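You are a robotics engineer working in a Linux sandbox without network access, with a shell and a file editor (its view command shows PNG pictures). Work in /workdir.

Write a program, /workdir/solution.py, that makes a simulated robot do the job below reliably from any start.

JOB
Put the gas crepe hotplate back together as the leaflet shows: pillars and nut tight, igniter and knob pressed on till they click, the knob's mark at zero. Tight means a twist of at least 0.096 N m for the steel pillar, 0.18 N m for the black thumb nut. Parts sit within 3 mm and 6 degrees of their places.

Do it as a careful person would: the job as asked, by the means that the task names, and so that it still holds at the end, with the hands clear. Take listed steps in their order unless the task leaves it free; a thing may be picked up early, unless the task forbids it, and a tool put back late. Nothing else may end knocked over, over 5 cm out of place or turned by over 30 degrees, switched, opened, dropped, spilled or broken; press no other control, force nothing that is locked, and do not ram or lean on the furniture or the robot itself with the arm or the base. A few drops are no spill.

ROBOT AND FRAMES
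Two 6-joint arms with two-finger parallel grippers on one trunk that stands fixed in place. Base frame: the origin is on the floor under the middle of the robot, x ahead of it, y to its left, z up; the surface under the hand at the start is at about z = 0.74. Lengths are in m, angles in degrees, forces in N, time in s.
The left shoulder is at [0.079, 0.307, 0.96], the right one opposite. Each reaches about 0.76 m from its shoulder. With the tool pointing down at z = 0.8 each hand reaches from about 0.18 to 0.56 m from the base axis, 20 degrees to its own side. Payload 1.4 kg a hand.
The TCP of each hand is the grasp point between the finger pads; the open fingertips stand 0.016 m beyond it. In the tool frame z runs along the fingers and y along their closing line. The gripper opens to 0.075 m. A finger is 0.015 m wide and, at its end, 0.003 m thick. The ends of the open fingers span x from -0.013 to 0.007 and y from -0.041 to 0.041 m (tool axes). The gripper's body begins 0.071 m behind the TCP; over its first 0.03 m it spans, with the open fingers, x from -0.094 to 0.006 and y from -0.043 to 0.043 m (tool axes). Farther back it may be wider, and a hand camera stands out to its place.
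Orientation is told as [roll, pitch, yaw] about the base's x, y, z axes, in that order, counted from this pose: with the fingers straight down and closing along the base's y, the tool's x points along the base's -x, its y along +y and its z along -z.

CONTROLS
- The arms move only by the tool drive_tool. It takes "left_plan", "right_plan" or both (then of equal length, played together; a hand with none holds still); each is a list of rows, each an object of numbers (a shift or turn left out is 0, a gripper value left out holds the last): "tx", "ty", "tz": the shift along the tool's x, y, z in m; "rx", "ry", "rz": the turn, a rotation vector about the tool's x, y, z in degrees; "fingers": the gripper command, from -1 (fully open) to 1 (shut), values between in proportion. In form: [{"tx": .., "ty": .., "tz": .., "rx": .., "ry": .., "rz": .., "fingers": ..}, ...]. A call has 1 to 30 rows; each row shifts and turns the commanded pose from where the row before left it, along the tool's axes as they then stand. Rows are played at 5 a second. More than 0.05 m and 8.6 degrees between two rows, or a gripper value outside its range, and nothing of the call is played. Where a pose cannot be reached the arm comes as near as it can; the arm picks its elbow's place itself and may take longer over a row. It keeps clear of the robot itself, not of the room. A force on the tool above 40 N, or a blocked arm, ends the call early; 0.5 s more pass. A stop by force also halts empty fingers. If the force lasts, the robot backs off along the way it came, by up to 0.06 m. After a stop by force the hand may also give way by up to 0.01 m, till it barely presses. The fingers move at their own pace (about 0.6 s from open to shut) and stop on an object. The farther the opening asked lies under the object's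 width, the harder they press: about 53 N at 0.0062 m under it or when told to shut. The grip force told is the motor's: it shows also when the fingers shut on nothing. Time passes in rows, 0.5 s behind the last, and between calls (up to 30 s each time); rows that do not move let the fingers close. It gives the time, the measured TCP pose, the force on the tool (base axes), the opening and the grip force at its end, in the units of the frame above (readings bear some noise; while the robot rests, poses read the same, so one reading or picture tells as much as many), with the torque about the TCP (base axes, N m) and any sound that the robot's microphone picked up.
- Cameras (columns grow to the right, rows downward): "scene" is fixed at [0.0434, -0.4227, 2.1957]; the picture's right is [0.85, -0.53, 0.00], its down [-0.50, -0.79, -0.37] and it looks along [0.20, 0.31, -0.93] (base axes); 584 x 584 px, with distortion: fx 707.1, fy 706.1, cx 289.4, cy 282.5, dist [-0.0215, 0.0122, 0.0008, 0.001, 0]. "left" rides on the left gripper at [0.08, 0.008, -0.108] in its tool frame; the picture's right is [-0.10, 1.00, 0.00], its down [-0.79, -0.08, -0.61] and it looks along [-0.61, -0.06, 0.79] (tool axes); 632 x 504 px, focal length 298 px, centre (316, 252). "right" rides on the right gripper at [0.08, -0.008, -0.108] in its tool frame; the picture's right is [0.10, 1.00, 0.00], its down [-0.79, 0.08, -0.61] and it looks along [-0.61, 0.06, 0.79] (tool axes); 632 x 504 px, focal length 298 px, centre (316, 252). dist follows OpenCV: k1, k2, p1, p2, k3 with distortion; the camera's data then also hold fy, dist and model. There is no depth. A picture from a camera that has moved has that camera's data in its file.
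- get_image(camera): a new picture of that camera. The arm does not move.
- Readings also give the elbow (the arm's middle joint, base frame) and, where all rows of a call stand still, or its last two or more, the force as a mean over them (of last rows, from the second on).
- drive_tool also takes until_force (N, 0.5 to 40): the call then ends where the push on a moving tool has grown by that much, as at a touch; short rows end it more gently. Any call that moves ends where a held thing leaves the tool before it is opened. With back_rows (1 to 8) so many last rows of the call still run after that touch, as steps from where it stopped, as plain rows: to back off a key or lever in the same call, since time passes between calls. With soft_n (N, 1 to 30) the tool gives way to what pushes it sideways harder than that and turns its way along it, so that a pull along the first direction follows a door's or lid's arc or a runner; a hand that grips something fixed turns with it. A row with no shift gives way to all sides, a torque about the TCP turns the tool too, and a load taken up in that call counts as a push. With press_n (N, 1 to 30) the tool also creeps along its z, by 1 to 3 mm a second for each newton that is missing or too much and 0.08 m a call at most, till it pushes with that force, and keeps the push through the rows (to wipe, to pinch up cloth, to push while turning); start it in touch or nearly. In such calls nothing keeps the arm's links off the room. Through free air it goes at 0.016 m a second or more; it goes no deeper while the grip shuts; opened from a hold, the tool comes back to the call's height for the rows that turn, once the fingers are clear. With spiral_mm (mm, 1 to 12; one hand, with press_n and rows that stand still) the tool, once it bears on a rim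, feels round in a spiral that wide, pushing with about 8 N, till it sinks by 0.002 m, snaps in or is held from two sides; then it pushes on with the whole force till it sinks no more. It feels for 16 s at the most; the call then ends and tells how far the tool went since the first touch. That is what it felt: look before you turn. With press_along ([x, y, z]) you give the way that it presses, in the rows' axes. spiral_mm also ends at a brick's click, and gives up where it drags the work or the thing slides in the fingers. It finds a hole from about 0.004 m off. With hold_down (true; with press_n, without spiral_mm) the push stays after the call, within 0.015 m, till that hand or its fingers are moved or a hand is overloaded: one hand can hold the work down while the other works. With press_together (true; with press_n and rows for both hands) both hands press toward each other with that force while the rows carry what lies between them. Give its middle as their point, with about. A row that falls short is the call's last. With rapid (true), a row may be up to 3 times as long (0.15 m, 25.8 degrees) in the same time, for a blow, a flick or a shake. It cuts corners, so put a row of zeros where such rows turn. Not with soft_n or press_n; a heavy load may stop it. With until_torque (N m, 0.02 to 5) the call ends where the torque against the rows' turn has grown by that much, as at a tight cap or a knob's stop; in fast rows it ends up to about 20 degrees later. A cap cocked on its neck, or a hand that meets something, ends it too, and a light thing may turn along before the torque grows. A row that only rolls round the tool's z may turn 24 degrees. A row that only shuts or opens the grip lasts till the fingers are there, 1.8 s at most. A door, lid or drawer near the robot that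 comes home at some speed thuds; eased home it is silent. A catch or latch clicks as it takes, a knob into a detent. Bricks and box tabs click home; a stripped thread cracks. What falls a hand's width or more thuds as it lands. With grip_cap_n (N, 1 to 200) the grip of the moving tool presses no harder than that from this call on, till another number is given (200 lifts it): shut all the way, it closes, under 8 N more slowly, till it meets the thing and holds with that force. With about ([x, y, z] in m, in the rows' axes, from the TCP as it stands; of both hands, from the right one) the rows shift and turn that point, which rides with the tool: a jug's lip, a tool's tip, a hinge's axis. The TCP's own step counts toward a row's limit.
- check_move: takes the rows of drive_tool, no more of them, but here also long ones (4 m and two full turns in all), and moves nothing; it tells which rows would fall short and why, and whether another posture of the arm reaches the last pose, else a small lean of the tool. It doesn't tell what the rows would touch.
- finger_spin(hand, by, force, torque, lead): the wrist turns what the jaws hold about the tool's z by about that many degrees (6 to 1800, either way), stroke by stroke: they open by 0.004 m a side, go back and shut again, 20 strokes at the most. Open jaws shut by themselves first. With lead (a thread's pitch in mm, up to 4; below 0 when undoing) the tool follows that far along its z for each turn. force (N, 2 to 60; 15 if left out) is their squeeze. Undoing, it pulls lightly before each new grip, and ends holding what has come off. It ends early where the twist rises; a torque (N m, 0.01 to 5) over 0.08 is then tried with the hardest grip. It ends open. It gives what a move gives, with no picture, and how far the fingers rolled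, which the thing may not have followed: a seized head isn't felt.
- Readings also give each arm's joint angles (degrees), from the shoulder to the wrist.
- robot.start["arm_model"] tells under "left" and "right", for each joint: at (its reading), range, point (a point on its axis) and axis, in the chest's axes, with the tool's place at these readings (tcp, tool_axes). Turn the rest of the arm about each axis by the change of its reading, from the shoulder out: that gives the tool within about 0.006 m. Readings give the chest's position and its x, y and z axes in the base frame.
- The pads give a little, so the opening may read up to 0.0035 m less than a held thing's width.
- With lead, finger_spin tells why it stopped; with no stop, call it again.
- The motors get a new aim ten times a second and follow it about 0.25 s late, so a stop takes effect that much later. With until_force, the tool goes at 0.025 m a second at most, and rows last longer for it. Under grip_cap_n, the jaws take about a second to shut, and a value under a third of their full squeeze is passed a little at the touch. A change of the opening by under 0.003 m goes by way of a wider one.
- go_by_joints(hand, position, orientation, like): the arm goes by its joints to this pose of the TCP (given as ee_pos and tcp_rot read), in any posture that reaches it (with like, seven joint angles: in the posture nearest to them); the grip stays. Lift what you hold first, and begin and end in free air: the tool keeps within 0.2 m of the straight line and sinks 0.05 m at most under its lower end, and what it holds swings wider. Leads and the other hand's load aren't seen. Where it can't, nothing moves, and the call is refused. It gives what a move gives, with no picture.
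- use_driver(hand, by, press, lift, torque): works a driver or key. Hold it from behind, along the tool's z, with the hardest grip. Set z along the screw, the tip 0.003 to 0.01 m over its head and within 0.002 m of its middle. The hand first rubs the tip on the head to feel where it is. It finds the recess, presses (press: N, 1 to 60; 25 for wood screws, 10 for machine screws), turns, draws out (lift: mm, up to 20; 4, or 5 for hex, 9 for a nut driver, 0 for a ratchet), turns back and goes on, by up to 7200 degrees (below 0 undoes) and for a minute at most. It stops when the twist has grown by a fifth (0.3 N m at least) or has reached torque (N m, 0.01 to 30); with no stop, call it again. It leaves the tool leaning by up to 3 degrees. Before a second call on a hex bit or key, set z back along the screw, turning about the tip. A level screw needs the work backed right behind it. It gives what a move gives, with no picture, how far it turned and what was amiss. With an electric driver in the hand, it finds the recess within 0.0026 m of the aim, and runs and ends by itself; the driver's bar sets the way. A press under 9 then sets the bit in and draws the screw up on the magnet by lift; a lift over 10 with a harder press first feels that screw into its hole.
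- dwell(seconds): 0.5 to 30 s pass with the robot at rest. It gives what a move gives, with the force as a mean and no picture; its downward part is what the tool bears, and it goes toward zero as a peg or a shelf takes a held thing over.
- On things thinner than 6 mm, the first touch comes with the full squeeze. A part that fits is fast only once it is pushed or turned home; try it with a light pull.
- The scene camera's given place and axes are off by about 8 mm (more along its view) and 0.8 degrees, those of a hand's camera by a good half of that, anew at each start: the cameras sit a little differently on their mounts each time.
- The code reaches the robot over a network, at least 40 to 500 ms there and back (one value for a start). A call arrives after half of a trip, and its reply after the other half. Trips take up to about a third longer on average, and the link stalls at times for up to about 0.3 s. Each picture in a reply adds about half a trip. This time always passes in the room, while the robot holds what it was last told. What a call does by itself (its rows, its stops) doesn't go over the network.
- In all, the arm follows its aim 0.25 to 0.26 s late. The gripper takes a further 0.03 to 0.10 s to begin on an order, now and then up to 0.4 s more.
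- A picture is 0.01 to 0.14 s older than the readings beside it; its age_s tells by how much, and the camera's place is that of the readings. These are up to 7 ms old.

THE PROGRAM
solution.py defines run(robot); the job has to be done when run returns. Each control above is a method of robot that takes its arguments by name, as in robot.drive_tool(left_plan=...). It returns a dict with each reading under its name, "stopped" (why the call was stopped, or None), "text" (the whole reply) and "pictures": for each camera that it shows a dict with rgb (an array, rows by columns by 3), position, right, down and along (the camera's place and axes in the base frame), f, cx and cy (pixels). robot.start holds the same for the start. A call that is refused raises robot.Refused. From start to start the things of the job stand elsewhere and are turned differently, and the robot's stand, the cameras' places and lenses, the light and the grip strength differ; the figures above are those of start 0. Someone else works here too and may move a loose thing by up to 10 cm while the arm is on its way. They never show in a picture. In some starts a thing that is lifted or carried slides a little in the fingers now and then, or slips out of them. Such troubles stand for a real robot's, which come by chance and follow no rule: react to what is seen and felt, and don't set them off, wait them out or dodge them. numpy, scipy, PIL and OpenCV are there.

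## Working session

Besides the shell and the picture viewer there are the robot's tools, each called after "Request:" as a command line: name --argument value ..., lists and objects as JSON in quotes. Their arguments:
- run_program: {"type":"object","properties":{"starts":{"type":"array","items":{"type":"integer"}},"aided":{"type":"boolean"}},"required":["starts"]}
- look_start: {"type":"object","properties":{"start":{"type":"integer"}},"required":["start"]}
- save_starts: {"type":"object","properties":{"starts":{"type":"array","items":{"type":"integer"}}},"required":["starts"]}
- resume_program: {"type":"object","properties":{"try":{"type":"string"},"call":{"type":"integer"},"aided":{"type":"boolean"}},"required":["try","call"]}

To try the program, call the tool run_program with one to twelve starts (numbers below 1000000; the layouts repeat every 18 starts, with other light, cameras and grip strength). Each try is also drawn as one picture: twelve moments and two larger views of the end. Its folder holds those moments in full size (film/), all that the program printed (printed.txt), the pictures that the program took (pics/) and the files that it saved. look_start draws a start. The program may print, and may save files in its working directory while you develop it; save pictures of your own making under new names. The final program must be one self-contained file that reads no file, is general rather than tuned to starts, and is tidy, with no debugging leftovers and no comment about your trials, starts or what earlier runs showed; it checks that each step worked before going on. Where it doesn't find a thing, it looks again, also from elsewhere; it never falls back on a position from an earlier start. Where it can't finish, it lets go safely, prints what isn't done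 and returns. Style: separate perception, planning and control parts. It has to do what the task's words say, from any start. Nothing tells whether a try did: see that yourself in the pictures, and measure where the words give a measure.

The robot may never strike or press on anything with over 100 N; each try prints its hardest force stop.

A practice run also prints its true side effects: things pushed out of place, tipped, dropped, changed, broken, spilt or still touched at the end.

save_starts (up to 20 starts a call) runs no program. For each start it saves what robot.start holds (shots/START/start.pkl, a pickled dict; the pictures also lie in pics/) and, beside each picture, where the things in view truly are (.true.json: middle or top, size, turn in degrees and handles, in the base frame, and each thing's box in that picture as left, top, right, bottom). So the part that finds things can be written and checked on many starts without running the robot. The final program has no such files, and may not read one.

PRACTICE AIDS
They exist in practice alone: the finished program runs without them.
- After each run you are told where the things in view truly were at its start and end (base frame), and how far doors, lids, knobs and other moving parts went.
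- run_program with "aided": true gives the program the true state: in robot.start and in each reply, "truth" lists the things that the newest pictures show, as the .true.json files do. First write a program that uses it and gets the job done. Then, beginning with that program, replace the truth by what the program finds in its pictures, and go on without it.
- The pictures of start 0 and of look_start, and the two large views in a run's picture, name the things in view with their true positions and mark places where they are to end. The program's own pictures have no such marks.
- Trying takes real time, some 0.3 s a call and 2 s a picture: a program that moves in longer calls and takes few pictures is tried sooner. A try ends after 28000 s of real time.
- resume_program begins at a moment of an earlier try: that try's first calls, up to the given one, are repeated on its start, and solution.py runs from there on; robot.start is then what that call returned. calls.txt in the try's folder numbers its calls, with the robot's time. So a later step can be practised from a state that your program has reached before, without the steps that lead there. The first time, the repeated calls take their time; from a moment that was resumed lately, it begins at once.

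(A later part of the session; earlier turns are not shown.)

```bash
cd /workdir; cat src/f_find.py
```

```text
# ======================================================================================
# Perception: finding things on the table
# ======================================================================================

CELL = 0.002
STANDING, LYING, FALLEN = (6, 6, 1, 0.2, 0.2, 4), (8, 8, 3, 8, 8, 10), (10, 10, 10, 12, 12, 12)
LEAST_MERIT = 0.27

# Each paint by its brightness, green to red and blue to red, as logarithms that are counted from the table's wood.
# Of each, the values at which the paint begins, is full, is still full, and ends.
ANY, GREYISH = (-9, -8, 8, 9), [(-0.12, 0.0, 8, 9), (0.1, 0.25, 0.75, 0.95)]
PAINTS = {"wood": [ANY, (-0.2, -0.1, 0.1, 0.2), (-0.3, -0.15, 0.15, 0.3)],
          "beech": [(-0.3, 0.0, 8, 9), (-0.2, -0.1, -0.05, -0.01), (-0.3, -0.15, 0.15, 0.3)],
          "grey": [ANY, *GREYISH], "white": [(-0.55, -0.25, 8, 9), *GREYISH],
          "black": [(-9, -8, -0.5, -0.15), *GREYISH], "glossy black": [(-9, -8, -0.45, 0.4), *GREYISH],
          "brass": [ANY, (-0.35, -0.2, 8, 9), (-9, -8, -0.45, -0.2)], "copper": [ANY, (-9, -8, -0.35, -0.2), ANY],
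          "blue": [ANY, ANY, (0.65, 0.9, 8, 9)]}
TINT_STEPS = (np.arange(256) - 128) / 100


def tints(view):
    """Logarithms of brightness, of green to red and of blue to red."""
    logs = np.log(cv2.GaussianBlur(np.float32(view.rgb), (0, 0), 0.8) + 6)
    return np.stack([logs.mean(-1), logs[..., 1] - logs[..., 0], logs[..., 2] - logs[..., 0]], -1)


def wood_tint(views):
    """The usual tint of the table in one camera's pictures."""
    samples = np.concatenate([tints(view)[view.clear > 0][::40] for view in views])
    return np.median(samples[(samples[:, 2] < -0.25) & (samples[:, 2] > -1.0) & (samples[:, 1] > -0.35)], 0)


def paint_share(view, paint):
    """A map, 0 to 255, of a paint in a dyed view."""
    table = np.uint8([np.interp(TINT_STEPS, corners, (0, 255, 255, 0)) for corners in PAINTS[paint]])
    light, green, blue = cv2.split(cv2.LUT(view.tints, np.ascontiguousarray(table.T[None])))
    return cv2.multiply(cv2.multiply(light, green, scale=1 / 255), blue, scale=1 / 255)


def dye(view, wood):
    """Gives the view its tints, counted from the wood and from the table's brightness in this very view."""
    def steps(values):
        return np.uint8(np.clip(values * 100 + 128.5, 0, 255))

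    offsets = tints(view) - wood.astype(np.float32)
    view.tints = steps(offsets)
    table = (paint_share(view, "wood") > 230) & (view.clear > 0)
    if table.sum() > 20000:
        view.tints[..., 0] = steps(offsets[..., 0] - np.clip(np.median(offsets[table, 0]), -0.3, 0.3))


def unhidden(outline, pose, eye, others):
    """The part of an outline, in the frame of this pose, that the other things leave in sight."""
    for other in others:
        there = other.pose.inv() @ pose
        outline = outline.where(~hidden_by(other.kind.solids, there.apply(outline.points), there.apply(eye), 0.0025))
    return outline


def fit_thing(thing, views, spread, reaches=(5, 3, 2), others=()):
    """Lays a thing's outline on the edges in the views. The spread is that of its shift (mm) and turn (degrees)
    about its middle.

    Returns the thing in its new pose, the share of its outline that lies on edges, and how many samples were in sight."""
    pivot = Pose(thing.middle)
    from_pivot = pivot.inv() @ thing.pose

    def moved(x):
        return pivot @ Pose().nudged(x) @ from_pivot

    def outline(eye):
        return unhidden(thing.kind.outline(eye), thing.pose, eye, others)

    sights = [(view, outline, lambda x, camera=view.camera.inv(): camera @ moved(x)) for view in views]
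    x, _, agree, count = fit_edges(sights, np.zeros(6), 0, spread, reaches)
    return Thing(thing.kind, moved(x)), agree / max(count, 1), count


def best_views(views, thing, count):
    """The views that show the thing from nearest and highest."""
    points = thing.pose.apply(thing.kind.outline(np.array([0.1, 0.0, 0.3])).points)

    def worth(view):
        offset = view.camera.p - thing.pose.p
        return view.shows(view.project(points)).mean() * offset[2] / length(offset) ** 2

    ranked = sorted(((worth(view), k) for k, view in enumerate(views)), reverse=True)[:count]
    return [views[k] for value, k in ranked if value > max(0.3 * ranked[0][0], 0.5)]


def turn_thing(thing, views):
    """The plate or the knob, turned so that its handles or its mark lie on theirs in the views."""
    outline, step, full = (handles_outline, 2, 14) if thing.kind is PLATE else (mark_outline, 6, 100)

    def score(pose):
        return sum(placement_scores(view, outline(pose.inv().apply(view.camera.p)), [view.camera.inv() @ pose], 2, full=full)[0]
                   for view in views)

    return Thing(thing.kind, max((thing.pose @ Pose(R=rot_z(turn)) for turn in range(0, thing.kind.repeat, step)), key=score))


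def propped(thing, slope):
    """A lying part after one of its ends has been raised, as if it lay on another thing's edge."""
    turn = rot_vec(unit(np.cross(UP, thing.pose.R[:, 2])) * slope)
    return Thing(thing.kind, thing.pose.turned(turn, thing.middle).raised(thing.kind.height / 2 * abs(math.sin(math.radians(slope)))))


def orient_thing(thing, views, others):
    """A part that may have fallen, fitted anew and with its foot at the right end. One that fell beside the peg board has its foot there."""
    def evidence(guess):
        total, within = 0.0, 1.5 if thing.kind is CAP else 0.6
        for view in views:
            pose = fit_thing(guess, [view], (1.5, 1.5, 1.5, 1, 1, 1), (3, 2), others)[0].pose
            eye, to_camera = pose.inv().apply(view.camera.p), view.camera.inv() @ pose
            edges = Edges(view, unhidden(ends_outline(thing.kind, eye), pose, eye, others), to_camera, 2)
            total += (edges.support(to_camera, within) - 0.5 * len(edges.weight)) * (0.2 / length(eye)) ** 2
        return total

    def likelihood(guess):
        if not guess.pose.lies:
            return evidence(guess) + 5 * (guess.pose.tilt < 45)
        return evidence(guess) + 30 * any(other.kind is BOARD and other.distance(guess.pose.p) < 0.008 for other in others)

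    spread = LYING if thing.pose.tilt > 2 else (3, 3, 0.3, 0.2, 0.2, 4)
    thing = fit_thing(thing, views, spread, (9, 5, 3, 2), others)[0]
    starts = [thing] + [propped(thing, slope) for slope in (-18, -12, -6, 6, 12, 18) if thing.pose.lies]
    thing = max((fit_thing(start, views, spread, (5, 3, 2), others) for start in starts), key=lambda fit: fit[1])[0]
    guesses = [fit_thing(end, views, spread, (5, 3, 2), others)[0] for end in (thing, thing.reversed())]
    dbg("ends", [evidence(guess) for guess in guesses], [likelihood(guess) for guess in guesses], guesses[0].middle * 1000, guesses[0].pose.R[:, 2])  #DBG
    return max(guesses, key=likelihood)


def fit_fallen(thing, views, known, table):
    """Fits a thing that may lie anyhow; one that nearly stands on the table is taken to. Returns it and the share of its outline on edges."""
    kind, others = thing.kind, [other for other in known if other.distance(thing.middle) < thing.kind.radius + 0.05]
    thing = fit_thing(thing, views, FALLEN, (6, 4) if isinstance(kind, Turned) else (14, 9, 5), others)[0]
    thing, share, _ = fit_thing(turn_thing(thing, views) if kind in (PLATE, KNOB) else thing, views, FALLEN, (5, 3, 2), others)
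    if thing.pose.tilt < 0.05 / kind.radius + 2 and abs(thing.pose.p[2] - table) < 0.005:
        thing.pose = Pose([*thing.pose.p[:2], table], rot_z(thing.pose.yaw))
    return thing, share


def laid(kind, spot, turn):
    """The pose of a round part that lies on its side over a spot."""
    return Pose(spot, rot_z(turn)) @ Pose([-kind.height / 2, 0.0, kind.radius], rot_y(90))


def stances(kind, table, fallen=False):
    """The ways in which a thing may rest over the origin: poses, and the level at which it shows best."""
    turns = {BURNER: range(0, 60, 6), BOARD: range(0, 180, 4), LEAFLET: range(-30, 31, 2)}.get(kind, [0])
    found = [([Pose(UP * table, rot_z(turn)) for turn in turns], table + kind.level)]
    if kind in (PILLAR, IGNITER) and not fallen:
        found.append(([Pose(UP * (table + BOARD_TOP))], table + BOARD_TOP + kind.level))
    if kind in (PILLAR, IGNITER) or (fallen and isinstance(kind, Turned)):
        found.append(([laid(kind, UP * (table + 0.002), turn) for turn in range(0, 180, 12)], table + kind.radius + 0.005))
    return found


def template(kind, pose, z):
    """Weights for the cells that a thing over the origin covers at height z, and for a ring of cells round these."""
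    half = int((kind.radius + (kind.height / 2 if pose.tilt > 45 else 0) + 0.014) / CELL)
    steps = np.arange(-half, half + 1) * CELL
    inside = np.uint8(Thing(kind, pose).distance(np.stack(np.broadcast_arrays(steps[:, None], steps[None], z), -1)) < 0)
    away = cv2.distanceTransform(1 - inside, cv2.DIST_L2, 3) * CELL
    return [np.float32(mask / mask.sum()) for mask in (inside, (away > 0.004) & (away < 0.012))]


def clash(first, second):
    """Whether two things could not both be where they are."""
    if first.kind.radius > second.kind.radius:
        first, second = second, first
    if second.kind in (BOARD, PLATE):
        return first.pose.tilt < 45 and second.distance(first.pose.raised(0.003).p) < -0.001
    axis = first.pose.apply(np.outer(np.linspace(0.15, 0.85, 6) * first.kind.height, UP))
    return second.distance(axis).min() < min(0.6 * first.kind.radius, 0.01)


def depth_within(border, point):
    return cv2.pointPolygonTest(border, (float(point[0]), float(point[1])), True)


class Chart:
    """Maps of a part of the table from above, put together from several views."""

    DOUBT = 0.3

    def __init__(self, views, table, middle, reach, known, border=None):
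        self.views, self.table, self.known, self.maps, self.shares = views, table, [], {}, {}
        self.corner = np.asarray(middle[:2]) - reach
        self.shape = tuple(int(2 * r / CELL) for r in reach)
        x, y = (np.float32(self.corner[k] + CELL * np.arange(self.shape[k])) for k in range(2))
        self.points = np.stack(np.broadcast_arrays(x[:, None], y[None], np.float32(0)), -1)
        self.clear, self.weights = [view.clear * np.uint8(255) for view in views], []
        for view in views:
            offset = self.points + np.float32(UP * table - view.camera.p)
            square = np.einsum("ijk,ijk->ij", offset, offset)
            ahead = offset @ np.float32(view.camera.R[:, 2]) > 0.08
            self.weights.append(np.float32((view.camera.p[2] - table) / 255) / square * (square < 0.3) * ahead)
        self.wood = self.level("wood", table)
        self.border = self.table_border() if border is None else border
        for thing in known:
            self.learn(thing)

    def table_border(self):
        """The outline round the large stretches of wood."""
        wood = cv2.morphologyEx(np.uint8(self.wood > 0.5), cv2.MORPH_OPEN, np.ones((15, 15), np.uint8))
        _, labels, stats, _ = cv2.connectedComponentsWithStats(wood)
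        large = (labels > 0) & (stats[labels, cv2.CC_STAT_AREA] > 0.25 * stats[1:, cv2.CC_STAT_AREA].max())
        return cv2.convexHull(self.points[large][:, :2].copy())

    def learn(self, thing):
        """Takes a thing as known; a tall one is blotted out of the views."""
        self.known.append(thing)
        hull = {BODY: np.r_[circle(PAN_RADIUS, 0.0, ANY_EDGE, 30).points, circle(PAN_RADIUS, PAN_RIM, ANY_EDGE, 30).points],
                LEAFLET: np.array(list(itertools.product([0], np.linspace(-0.21, 0.21, 15), np.linspace(0, 0.3, 15)))) @ rot_y(29).T}
        if thing.kind in hull:
            for view, clear in zip(self.views, self.clear):
                seen = view.camera.inv().apply(thing.pose.apply(hull[thing.kind]))
                if (seen[:, 2] > 0.03).any():
                    cv2.fillConvexPoly(clear, cv2.convexHull(np.int32(view.pixels(seen[seen[:, 2] > 0.03]))), 0)
            self.maps, self.shares = {}, {}

    def plane(self, paint, frame):
        """The mean share of a paint, over the views, on the plane through the x and y axes of a frame."""
        if paint not in self.shares:
            self.shares.clear()
            self.shares[paint] = [np.dstack([paint_share(view, paint) & clear, clear]) for view, clear in zip(self.views, self.clear)]
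        total = np.zeros(self.shape + (2,), np.float32) + np.float32([0, self.DOUBT])
        for view, share, weight in zip(self.views, self.shares[paint], self.weights):
            lens = np.array([[view.f, 0, view.centre[0]], [0, view.f, view.centre[1]], [0, 0, 1]])
            grid = np.c_[frame.R[:, [1, 0]] * CELL, frame.apply([*self.corner, 0.0]) - view.camera.p]
            total += weight[..., None] * cv2.warpPerspective(share, lens @ view.camera.R.T @ grid, self.shape[::-1],
                                                             flags=cv2.INTER_LINEAR | cv2.WARP_INVERSE_MAP)
        return total[..., 0] / total[..., 1]

    def level(self, paint, z):
        if (paint, z) not in self.maps:
            self.maps[paint, z] = self.plane(paint, Pose(UP * z))
        return self.maps[paint, z]

    def match(self, kind, pose, z):
        """For each cell: how much more of its paint a thing there has than its surroundings, which must be wood in part."""
        inside, ring = template(kind, pose, z)
        contrast = cv2.filter2D(self.level(kind.paint, z), -1, inside - ring, borderType=cv2.BORDER_CONSTANT)
        return contrast * (cv2.filter2D(self.wood, -1, ring, borderType=cv2.BORDER_CONSTANT) > 0.2)

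    def seeds(self, kind, count):
        """Likely poses of things of a kind, each with its contrast."""
        for poses, z in stances(kind, self.table):
            score, best, left = np.zeros(self.shape, np.float32), np.zeros(self.shape, np.uint8), count
            for k, pose in enumerate(poses):
                match = self.match(kind, pose, z)
                best[match > score], score = k, np.maximum(match, score)
            while left and score.max() > 0.15:
                cell = np.unravel_index(np.argmax(score), self.shape)
                seed = Thing(kind, poses[best[cell]].shifted(self.points[cell]))
                if self.possible(seed):
                    left -= 1
                    yield seed, float(score[cell])
                cv2.circle(score, (int(cell[1]), int(cell[0])), int(np.clip(kind.radius, 0.016, 0.05) / CELL), 0, -1)

    def possible(self, thing):
        if depth_within(self.border, thing.middle) < (0.005 if thing.pose.tilt > 45 else -0.004):
            return False
        on_board = thing.pose.tilt < 45 and thing.pose.p[2] > self.table + BOARD_TOP / 2
        if on_board and not any(other.kind is BOARD and other.distance(thing.pose.p) < 0.005 for other in self.known):
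            return False
        return not any(clash(thing, other) for other in self.known if other.kind is not BOARD or not on_board)

    def candidates(self, kind, count):
        """Fitted things of a kind with their merits."""
        found = []
        for seed, contrast in self.seeds(kind, count):
            views, lying, seed_height = best_views(self.views, seed, 5), seed.pose.tilt > 45, seed.pose.p[2]
            if not views:
                continue
            if kind in (PLATE, KNOB):
                seed = turn_thing(fit_thing(seed, views, STANDING, (14, 9, 5) if kind is PLATE else (5, 3))[0], views)
            ends = [seed, seed.reversed()] if kind is IGNITER and lying else [seed]
            reaches = (5, 3, 2) if isinstance(kind, Turned) else (14, 9, 5, 3, 2)
            thing, share, _ = max((fit_thing(end, views, LYING if lying else STANDING, reaches) for end in ends), key=lambda fit: fit[1])
            if not lying:
                thing.pose = Pose([*thing.pose.p[:2], seed_height], rot_z(thing.pose.yaw))
            thing.merit = (share * math.sqrt(contrast) + 0.5 * max(contrast - 0.7, 0.0)) * min(1.0, 0.5 + 0.2 * len(views))
            if thing.merit > LEAST_MERIT and self.possible(thing):
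                found.append(thing)
        return found

    def find(self, wanted):
        """The best set of things that do not clash; wanted lists a kind as often as it is missing."""
        found = []
        for paint in dict.fromkeys((kind.paint, isinstance(kind, Turned) or kind) for kind in wanted):
            kinds = [kind for kind in wanted if (kind.paint, isinstance(kind, Turned) or kind) == paint]
            pool = [thing for kind in dict.fromkeys(kinds) for thing in self.candidates(kind, len(kinds) + 2)]
            pool.sort(key=lambda thing: -thing.merit)
            for thing in max((best_set([first] + pool, kinds) for first in pool), default=[],
                             key=lambda things: sum(thing.merit - 0.2 for thing in things)):
                self.learn(thing)
                found.append(thing)
        return found


class Heap(Chart):
    """A chart for a part that has fallen: it may lie on other things, lean on them or overhang the table."""

    DOUBT = 3.0
    LEANINGS = [np.zeros(3)] + [bearing(toward) * tilt for tilt, step in ((14, 45), (29, 30)) for toward in range(0, 360, step)]

    def __init__(self, views, table, middle, reach, known, border):
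        super().__init__(views, table, middle, reach, [], border)
        self.known, self.pivot = known, np.r_[middle[:2], 0.0]
        self.over_table = np.zeros(self.shape, np.uint8)
        cv2.fillConvexPoly(self.over_table, np.int32((border - self.corner) / CELL)[..., ::-1], 1)

    def room_for(self, kind, middles):
        """Where a small part could have its middle without being inside a known thing."""
        near = [thing for thing in self.known if isinstance(kind, Turned) and length((thing.middle - self.pivot)[:2]) < 0.4]
        return np.all([thing.distance(middles) > 0.7 * min(kind.radius, kind.height / 2) for thing in near], 0)

    def possible(self, thing):
        return self.room_for(thing.kind, thing.pose.apply(np.outer(np.linspace(0.3, 0.7, 3) * thing.kind.height, UP))).all()

    def seeds(self, kind, count):
        peaks = []
        for poses, z in stances(kind, 0.0, True):
            kernels = [np.subtract(*template(kind, pose, z)) for pose in poses]
            for leaning in self.LEANINGS[:1] if isinstance(kind, Turned) else self.LEANINGS:
                tilted = Pose().turned(rot_vec(leaning), self.pivot)
                slope, lowest = np.float32(tilted.apply(self.points)[..., 2]), kind.radius * length(leaning) / 110 - 0.004
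                for rise in np.arange(-0.2, 0.32, 0.01):
                    allowed, frame = (slope + rise > lowest) & (slope + rise < 0.115) & self.over_table, tilted.raised(self.table + rise)
                    if not allowed.any():
                        continue
                    allowed = allowed & self.room_for(kind, self.points + Thing(kind, frame @ poses[0]).middle * UP)
                    share = self.plane(kind.paint, frame @ Pose(UP * z))
                    for pose, kernel in zip(poses, kernels):
                        score = cv2.filter2D(share, -1, kernel, borderType=cv2.BORDER_CONSTANT) * allowed
                        cell = np.unravel_index(np.argmax(score), self.shape)
                        peaks.append((Thing(kind, frame @ pose.shifted(self.points[cell])), float(score[cell])))
        chosen = []
        for seed, contrast in sorted(peaks, key=lambda peak: -peak[1]):
            like = [other for other, _ in chosen if length(other.middle - seed.middle) < 0.02 and abs(other.pose.tilt - seed.pose.tilt) < 45]
            if contrast > 0.15 and len(chosen) < count and len(like) < 2:
                chosen.append((seed, contrast))
        return chosen

    def guesses(self, kind):
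        """Fitted things of a kind, the likeliest first."""
        for thing, view in itertools.product(self.known, self.views):
            if thing.kind.paint == kind.paint:
                thing.blot_out(view)
        self.clear, found = [view.clear * np.uint8(255) for view in self.views], []
        for seed, contrast in self.seeds(kind, 16):
            views = best_views(self.views, seed, 5)
            if views:
                thing, share = fit_fallen(seed, views, self.known, self.table)
                thing.merit = share * math.sqrt(contrast) * min(1.0, 0.1 + 0.3 * len(views))
                dbg("fallen", thing.middle * 1000, "T%.0f c%.2f s%.2f m%.2f" % (thing.pose.tilt, contrast, share, thing.merit))  #DBG
                found.append(thing)
        return sorted((thing for thing in found if thing.merit > 0.15 and self.possible(thing)), key=lambda thing: -thing.merit)


def best_set(pool, kinds):
    """Takes things in their order, as long as their kind is wanted and they do not clash."""
    chosen = []
    for thing in pool:
        if sum(other.kind is thing.kind for other in chosen) < kinds.count(thing.kind) and not any(clash(thing, other) for other in chosen):
            chosen.append(thing)
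    return chosen
```

```bash
cd /workdir/runs/030_start1010; cat ../../dev/load.py; python3 - <<'EOF'
import glob,cv2,numpy as np
fs=sorted(glob.glob('pics/*_right.png'))
print(fs)
ims=[cv2.resize(cv2.imread(f),(474,378)) for f in fs[2:18]]
for im,f in zip(ims,fs[2:18]): cv2.putText(im,f[5:8],(5,20),0,.7,(0,0,255),2)
cv2.imwrite('/workdir/view/m1010.png',np.vstack([np.hstack(ims[k:k+4]) for k in range(0,16,4)]))
EOF
```

```text
import pickle,cv2,glob,numpy as np
def load(run,pics=True):
    p=sorted(glob.glob(f'/workdir/runs/{run}/log.pkl') or glob.glob(f'/workdir/runs/{run}*/log.pkl'))[0]; out=[]
    with open(p,'rb') as f:
        while True:
            try: n,name,kw,r,t=pickle.load(f)
            except Exception: break
            if pics:
                for c in r['pictures'].values(): c['rgb']=cv2.imdecode(c['rgb'],1)
            out.append((n,name,kw,r,t))
    return out
['pics/000_right.png', 'pics/002_right.png', 'pics/047_right.png', 'pics/050_right.png', 'pics/052_right.png', 'pics/055_right.png', 'pics/057_right.png', 'pics/060_right.png', 'pics/062_right.png', 'pics/065_right.png', 'pics/067_right.png', 'pics/070_right.png', 'pics/072_right.png', 'pics/075_right.png', 'pics/077_right.png', 'pics/080_right.png', 'pics/082_right.png', 'pics/085_right.png', 'pics/087_right.png', 'pics/119_right.png', 'pics/121_right.png', 'pics/124_right.png', 'pics/126_right.png', 'pics/128_right.png', 'pics/131_right.png', 'pics/133_right.png', 'pics/135_right.png', 'pics/137_right.png', 'pics/140_right.png', 'pics/142_right.png', 'pics/145_right.png', 'pics/147_right.png', 'pics/181_right.png', 'pics/183_right.png', 'pics/185_right.png', 'pics/187_right.png', 'pics/190_right.png', 'pics/192_right.png', 'pics/194_right.png', 'pics/196_right.png', 'pics/198_right.png', 'pics/201_right.png',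 'pics/203_right.png', 'pics/206_right.png', 'pics/209_right.png', 'pics/218_right.png', 'pics/220_right.png', 'pics/222_right.png', 'pics/224_right.png', 'pics/226_right.png', 'pics/244_right.png', 'pics/246_right.png', 'pics/248_right.png']
```

View /workdir/view/m1010.png

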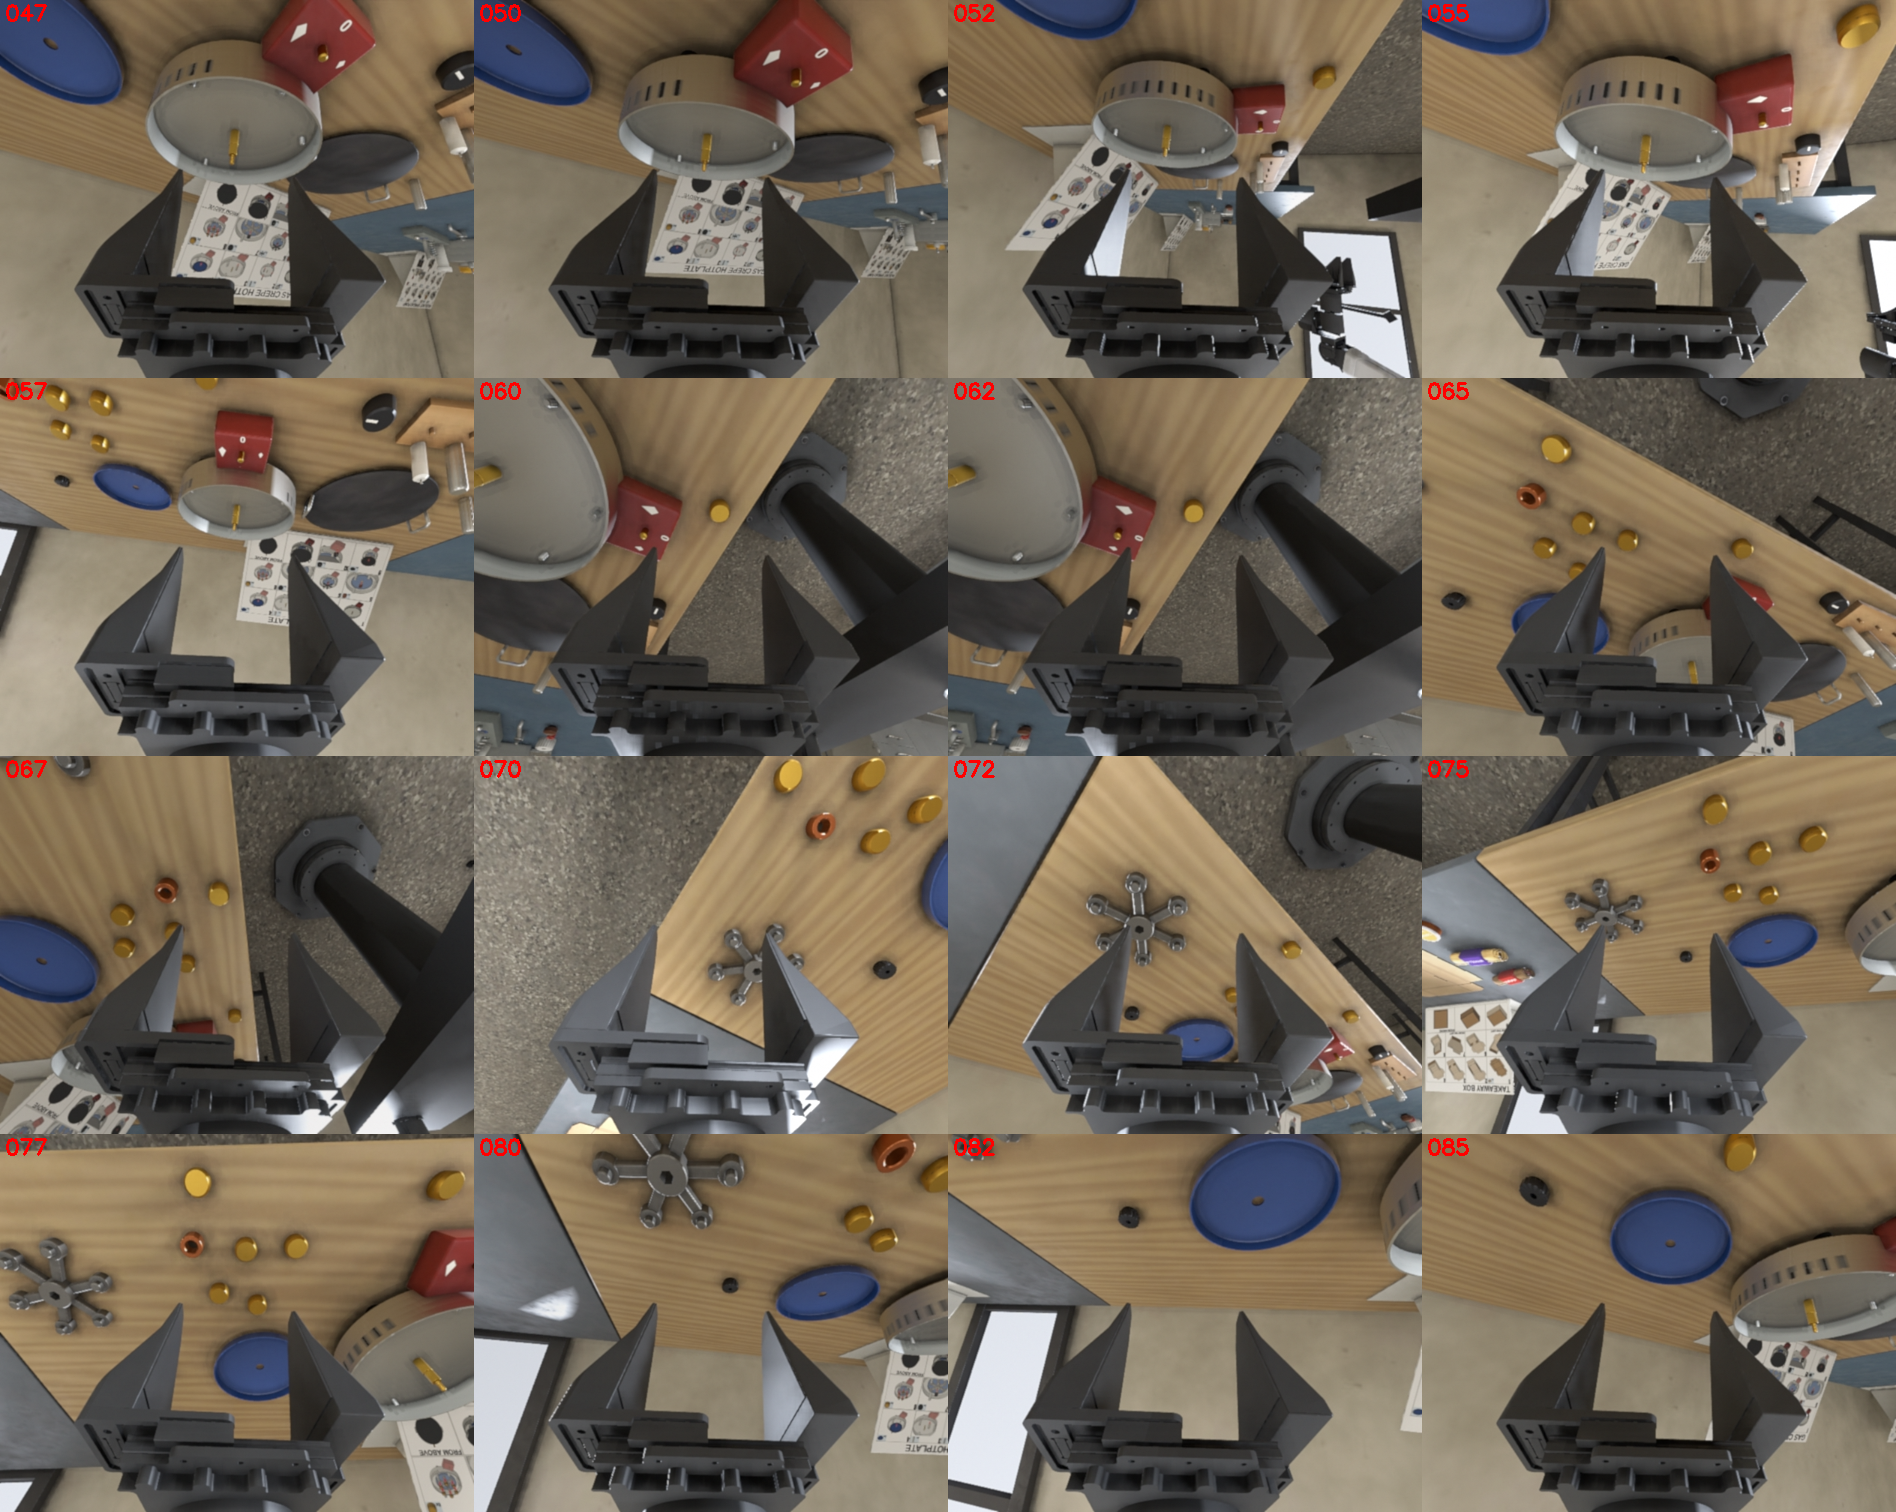

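```bash
cd /workdir/runs; for d in */; do n=${d##*start}; n=${n%/}; [ -f $d/trace.txt ] && [ $((n%18)) -eq 2 ] && { echo $d; grep -E " (learn|calibrate|chart|survey) " $d/trace.txt | cut -c1-150; }; done 2>/dev/null; echo; grep -l "learn [1-9]" */trace.txt | wc -l; grep -l "calibrate" */trace.txt | wc -l; grep -H "learn [1-9]\|learn 0 [0-3]" */trace.txt | cut -c1-80; cat ../src/a_kin.py | sed -n 95,200p
```

```text
019_start110/
021_start128/
11 16s calibrate left 5 0 [ 1.8 -0.1 -0.2 -2.9  1.3 -0.8  2.1 -2.8  0.  -0.  -2.5 -1.9  6.6 -0.4 -0.4  0.1] 
44 78s calibrate right 5 0 [-0.6  0.1  0.   0.7  1.4 -2.1  3.6 -1.5  0.1  0.1 -1.4 -2.7  7.3  0.1  0.1  0.1] 
66 118s chart 18 [] 
66 118s survey 18 table 739.7 [670.5  -3.1 739.7] -0.3 lea 0.52 pla 0.59 shi 0.56 bur 0.66 boa 0.69 sle 0.58 nut 0.76 kno 0.54 ign 0.66 pil 0.50 pil 0
022_start164/
11 17s calibrate left 5 0 [-0.8 -0.3 -0.2 -2.7  1.3 -0.5 -4.   2.2  0.2 -0.  -4.5 -1.2  4.2 -0.5 -0.1 -0.1] 
44 72s calibrate right 5 0 [-0.2  0.2 -0.2  0.7  1.4 -2.4  6.7 10.9 -0.1  0.   4.7  1.1 -9.8  0.2  0.  -0.4] 
023_start182/
13 22s learn 0 5 5 
13 22s calibrate left 5 [ 1.4 -0.   0.4 -3.4  1.4 -1.3 -8.9 -1.2 -0.2  0.1  0.8  0.5  4.3  0.   0.4 -0.2] 
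46 88s learn 0 5 5 
46 88s calibrate right 5 [-0.4  0.1 -0.2  1.1  1.3 -2.7  0.8  2.  -0.1  0.1 -3.8  9.4  5.5  0.2 -0.3 -0.2] 
68 132s chart 18 ['brass flame cap', 'brass flame cap'] 
76 171s chart 18 ['copper sleeve', 'brass flame cap', 'brass flame cap', 'brass flame cap'] 
92 225s chart 18 ['gas knob', 'brass flame cap', 'brass flame cap'] 
92 225s survey 18 table 737.1 [663.5   2.2 737.1] -0.1 lea 0.38 pla 0.60 shi 0.45 bur 0.43 boa 0.53 sle 0.46 nut 0.46 kno 0.38 pil 0.49 pil 0.49 ign 0
024_start200/
13 18s learn 0 5 5 
13 18s calibrate left 5 [ 1.3 -0.5 -0.  -2.5  1.4 -0.6 -8.2 -1.  -0.2 -0.  -3.   1.2 -1.2  0.   0.  -0.1] 
46 76s learn 0 5 5 
46 76s calibrate right 5 [-0.2 -0.2  0.2  0.7  1.4 -2.6 -0.3  0.3  0.1  0.1 -6.7 -1.1  5.7  0.1  0.1 -0.1] 
70 114s chart 18 ['steel pillar', 'steel pillar'] 
79 138s chart 18 [] 
79 138s survey 18 table 740.5 [664.1   2.9 740.5] 0.2 lea 0.40 pla 0.56 shi 0.51 bur 0.65 boa 0.48 sle 0.44 nut 0.81 kno 0.64 pil 0.57 ign 0.53 pil 0.
026_start218/
13 18s learn 0 5 5 
13 18s calibrate left 5 [ 1.6 -0.1 -0.1 -3.1  1.3 -0.6 -0.6 -2.   0.1 -0.1  0.6  1.  -5.4  0.2  0.3 -0. ] 
46 80s learn 0 5 5 
46 80s calibrate right 5 [-0.5 -0.   0.1  0.8  1.4 -2.1  3.3 -0.5  0.1  0.   0.4 -1.   0.4 -0.  -0.1  0.2] 
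68 121s chart 18 [] 
68 121s survey 18 table 741.0 [669.   -0.5 741. ] -0.1 lea 0.40 pla 0.67 shi 0.50 bur 0.74 boa 0.66 sle 0.53 nut 0.81 kno 0.53 ign 0.58 pil 0.56 pil 0
030_start1010/
13 17s learn 0 5 5 
13 17s calibrate left 5 [ 1.5  0.  -0.2 -3.2  1.4 -1.   2.2 -2.5 -0.2  0.2 -6.1  3.1  8.  -0.5  0.6  0.1] 
46 72s learn 0 3 5 
46 72s learn 1 2 5 
46 72s learn 2 1 5 
46 72s learn 3 4 5 
46 72s calibrate right 5 [-1.3  0.2  0.2 -1.   1.9  1.1  1.2  9.4 -0.3  0.   8.3 -0.8 -6.   0.2  1.2  0.1] 
70 113s chart 9 [] 
116 202s chart 9 ['steel pillar', 'brass flame cap'] 
170 311s chart 9 ['gas knob'] 
170 311s survey 9 table 738.9 [680.8  -0.6 738.9] -4.3 lea 0.60 pla 0.66 bur 0.28 boa 0.50 kno 0.37 pil 0.51 ign 0.47 pil 0.44 pil 0.43 

1
66
030_start1010/trace.txt:46 72s learn 0 3 5 
030_start1010/trace.txt:46 72s learn 1 2 5 
030_start1010/trace.txt:46 72s learn 2 1 5 
030_start1010/trace.txt:46 72s learn 3 4 5 

    def turned(self, R, about):
        return Pose(about + R @ (self.p - about), R @ self.R)

    def nudged(self, x):
        """Shifted by x[:3] (mm) and turned by x[3:] (degrees), both in the parent's axes."""
        return Pose(self.p + np.asarray(x[:3]) / 1000, rot_vec(x[3:6]) @ self.R)

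    def minus(self, other):
        """The nudge that leads from other to this pose."""
        return np.r_[(self.p - other.p) * 1000, vec_of(self.R @ other.R.T)]

    def blend(self, other, t):
        return self.nudged(other.minus(self) * t)

    @property
    def yaw(self):
        return heading(self.R[:, 0])

    @property
    def tilt(self):
        return angle_between(self.R[:, 2], UP)

    @property
    def lies(self):
        return 45 < self.tilt < 135


def arm_base(hand):
    return np.array([0.06, 0.3 * SIDE[hand], 0.96])


def outward(hand, point):
    """The level direction from an arm's base to a point."""
    return unit((point - arm_base(hand)) * [1, 1, 0])


def leaned_out(hand, pose, deg):
    """The pose, turned about its origin so that what is above it comes nearer to the arm's base."""
    return pose.turned(rot_vec(np.cross(outward(hand, pose.p), UP) * deg), pose.p)


def nearest_hand(point):
    return "left" if point[1] > 0 else "right"


def forward(hand, q):
    """The tool's pose for six joint angles."""
    s = SIDE[hand]
    swivel = rot_z(-s * q[0])
    elbow = arm_base(hand) + swivel[:, 0] * 0.02 + swivel @ rot_y(q[1])[:, 2] * UPPER_ARM
    knuckle = elbow + swivel @ rot_y(q[1] + q[2] - 90) @ FOREARM
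    pitched = swivel @ rot_y(q[1] + q[2] + q[3] - 180)
    R = pitched @ rot_x(s * (q[4] - 90)) @ rot_z(s * q[5]) @ TOOL_DOWN
    return Pose(knuckle - pitched[:, 2] * WRIST_LINK + R @ WRIST_TO_TCP, R)


def inverse(hand, tool):
    """Joint angles (elbow up) for a tool pose; a pose too far off gives the stretched arm."""
    s = SIDE[hand]
    w = tool.p - tool.R @ WRIST_TO_TCP - arm_base(hand)
    swivel = heading(w)
    M = rot_z(-swivel) @ tool.R @ TOOL_DOWN
    pitch = math.degrees(math.atan2(M[0, 2], M[2, 2]))
    lean = -math.degrees(math.asin(float(np.clip(M[1, 2], -1, 1))))
    roll = math.degrees(math.atan2(M[1, 0], M[1, 1]))
    ahead = math.hypot(w[0], w[1]) - 0.02 + WRIST_LINK * math.sin(math.radians(pitch))
    above = w[2] + WRIST_LINK * math.cos(math.radians(pitch))
    c = (ahead ** 2 + above ** 2 - UPPER_ARM ** 2 - FOREARM_LENGTH ** 2) / (2 * UPPER_ARM * FOREARM_LENGTH)
    c = min(1.0, max(-1.0, c))
    bend = math.acos(c)
    q2 = math.degrees(math.atan2(ahead, above)
                      - math.atan2(FOREARM_LENGTH * math.sin(bend), UPPER_ARM + FOREARM_LENGTH * c))
    q3 = math.degrees(bend) + FOREARM_BEND
    return np.array([-s * swivel, q2, q3, pitch + 180 - q2 - q3, 90 + s * lean, s * roll])


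class Linkage:
    """An arm's true kinematics, between its joint readings and the tool's real pose.

    The errors are six joint offsets, and the shift (mm) and tilt (degrees) of the arm's footing.
    The drift is what a picture has shown of the remaining error at the present place."""

    TIP = Pose([0.0006, 0.0, 0.0018])

    def __init__(self, hand, errors, drift=Pose()):
        self.hand, self.offsets = hand, errors[:6]
        tilted = Pose().turned(rot_vec([errors[8], errors[9] - 0.8, 0]), arm_base(hand))
        self.footing = drift @ tilted.shifted([0.002 + errors[6] / 1000, errors[7] / 1000, 0])
        self.unfooting, self.untip = self.footing.inv(), self.TIP.inv()

    def deviation(self, q):
        """True minus read angles: the offsets and the sag under the arm's own weight."""
        upper, fore, lean, side, roll = np.radians([q[1], q[1] + q[2] - FOREARM_BEND, 180 - q[1] - q[2] - q[3], q[4] - 90, q[5]])
        wrist = math.sin(lean) - 0.1 * math.cos(lean) * math.cos(roll)
        return self.offsets + [0, 0.2 + 0.34 * (math.sin(upper) + 0.6 * math.sin(fore) + 0.17 * math.sin(lean)), 0.18,
                               0.58 * wrist + 0.15 * math.tanh(12 * wrist), -0.38 * math.cos(lean) * math.sin(side), 0]

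    def pose(self, q):
        return self.footing @ forward(self.hand, q + self.deviation(q)) @ self.TIP

    def joints(self, pose):
        q = inverse(self.hand, self.unfooting @ pose @ self.untip)
        return q - self.deviation(q - self.offsets)

    def limits(self, q):
```

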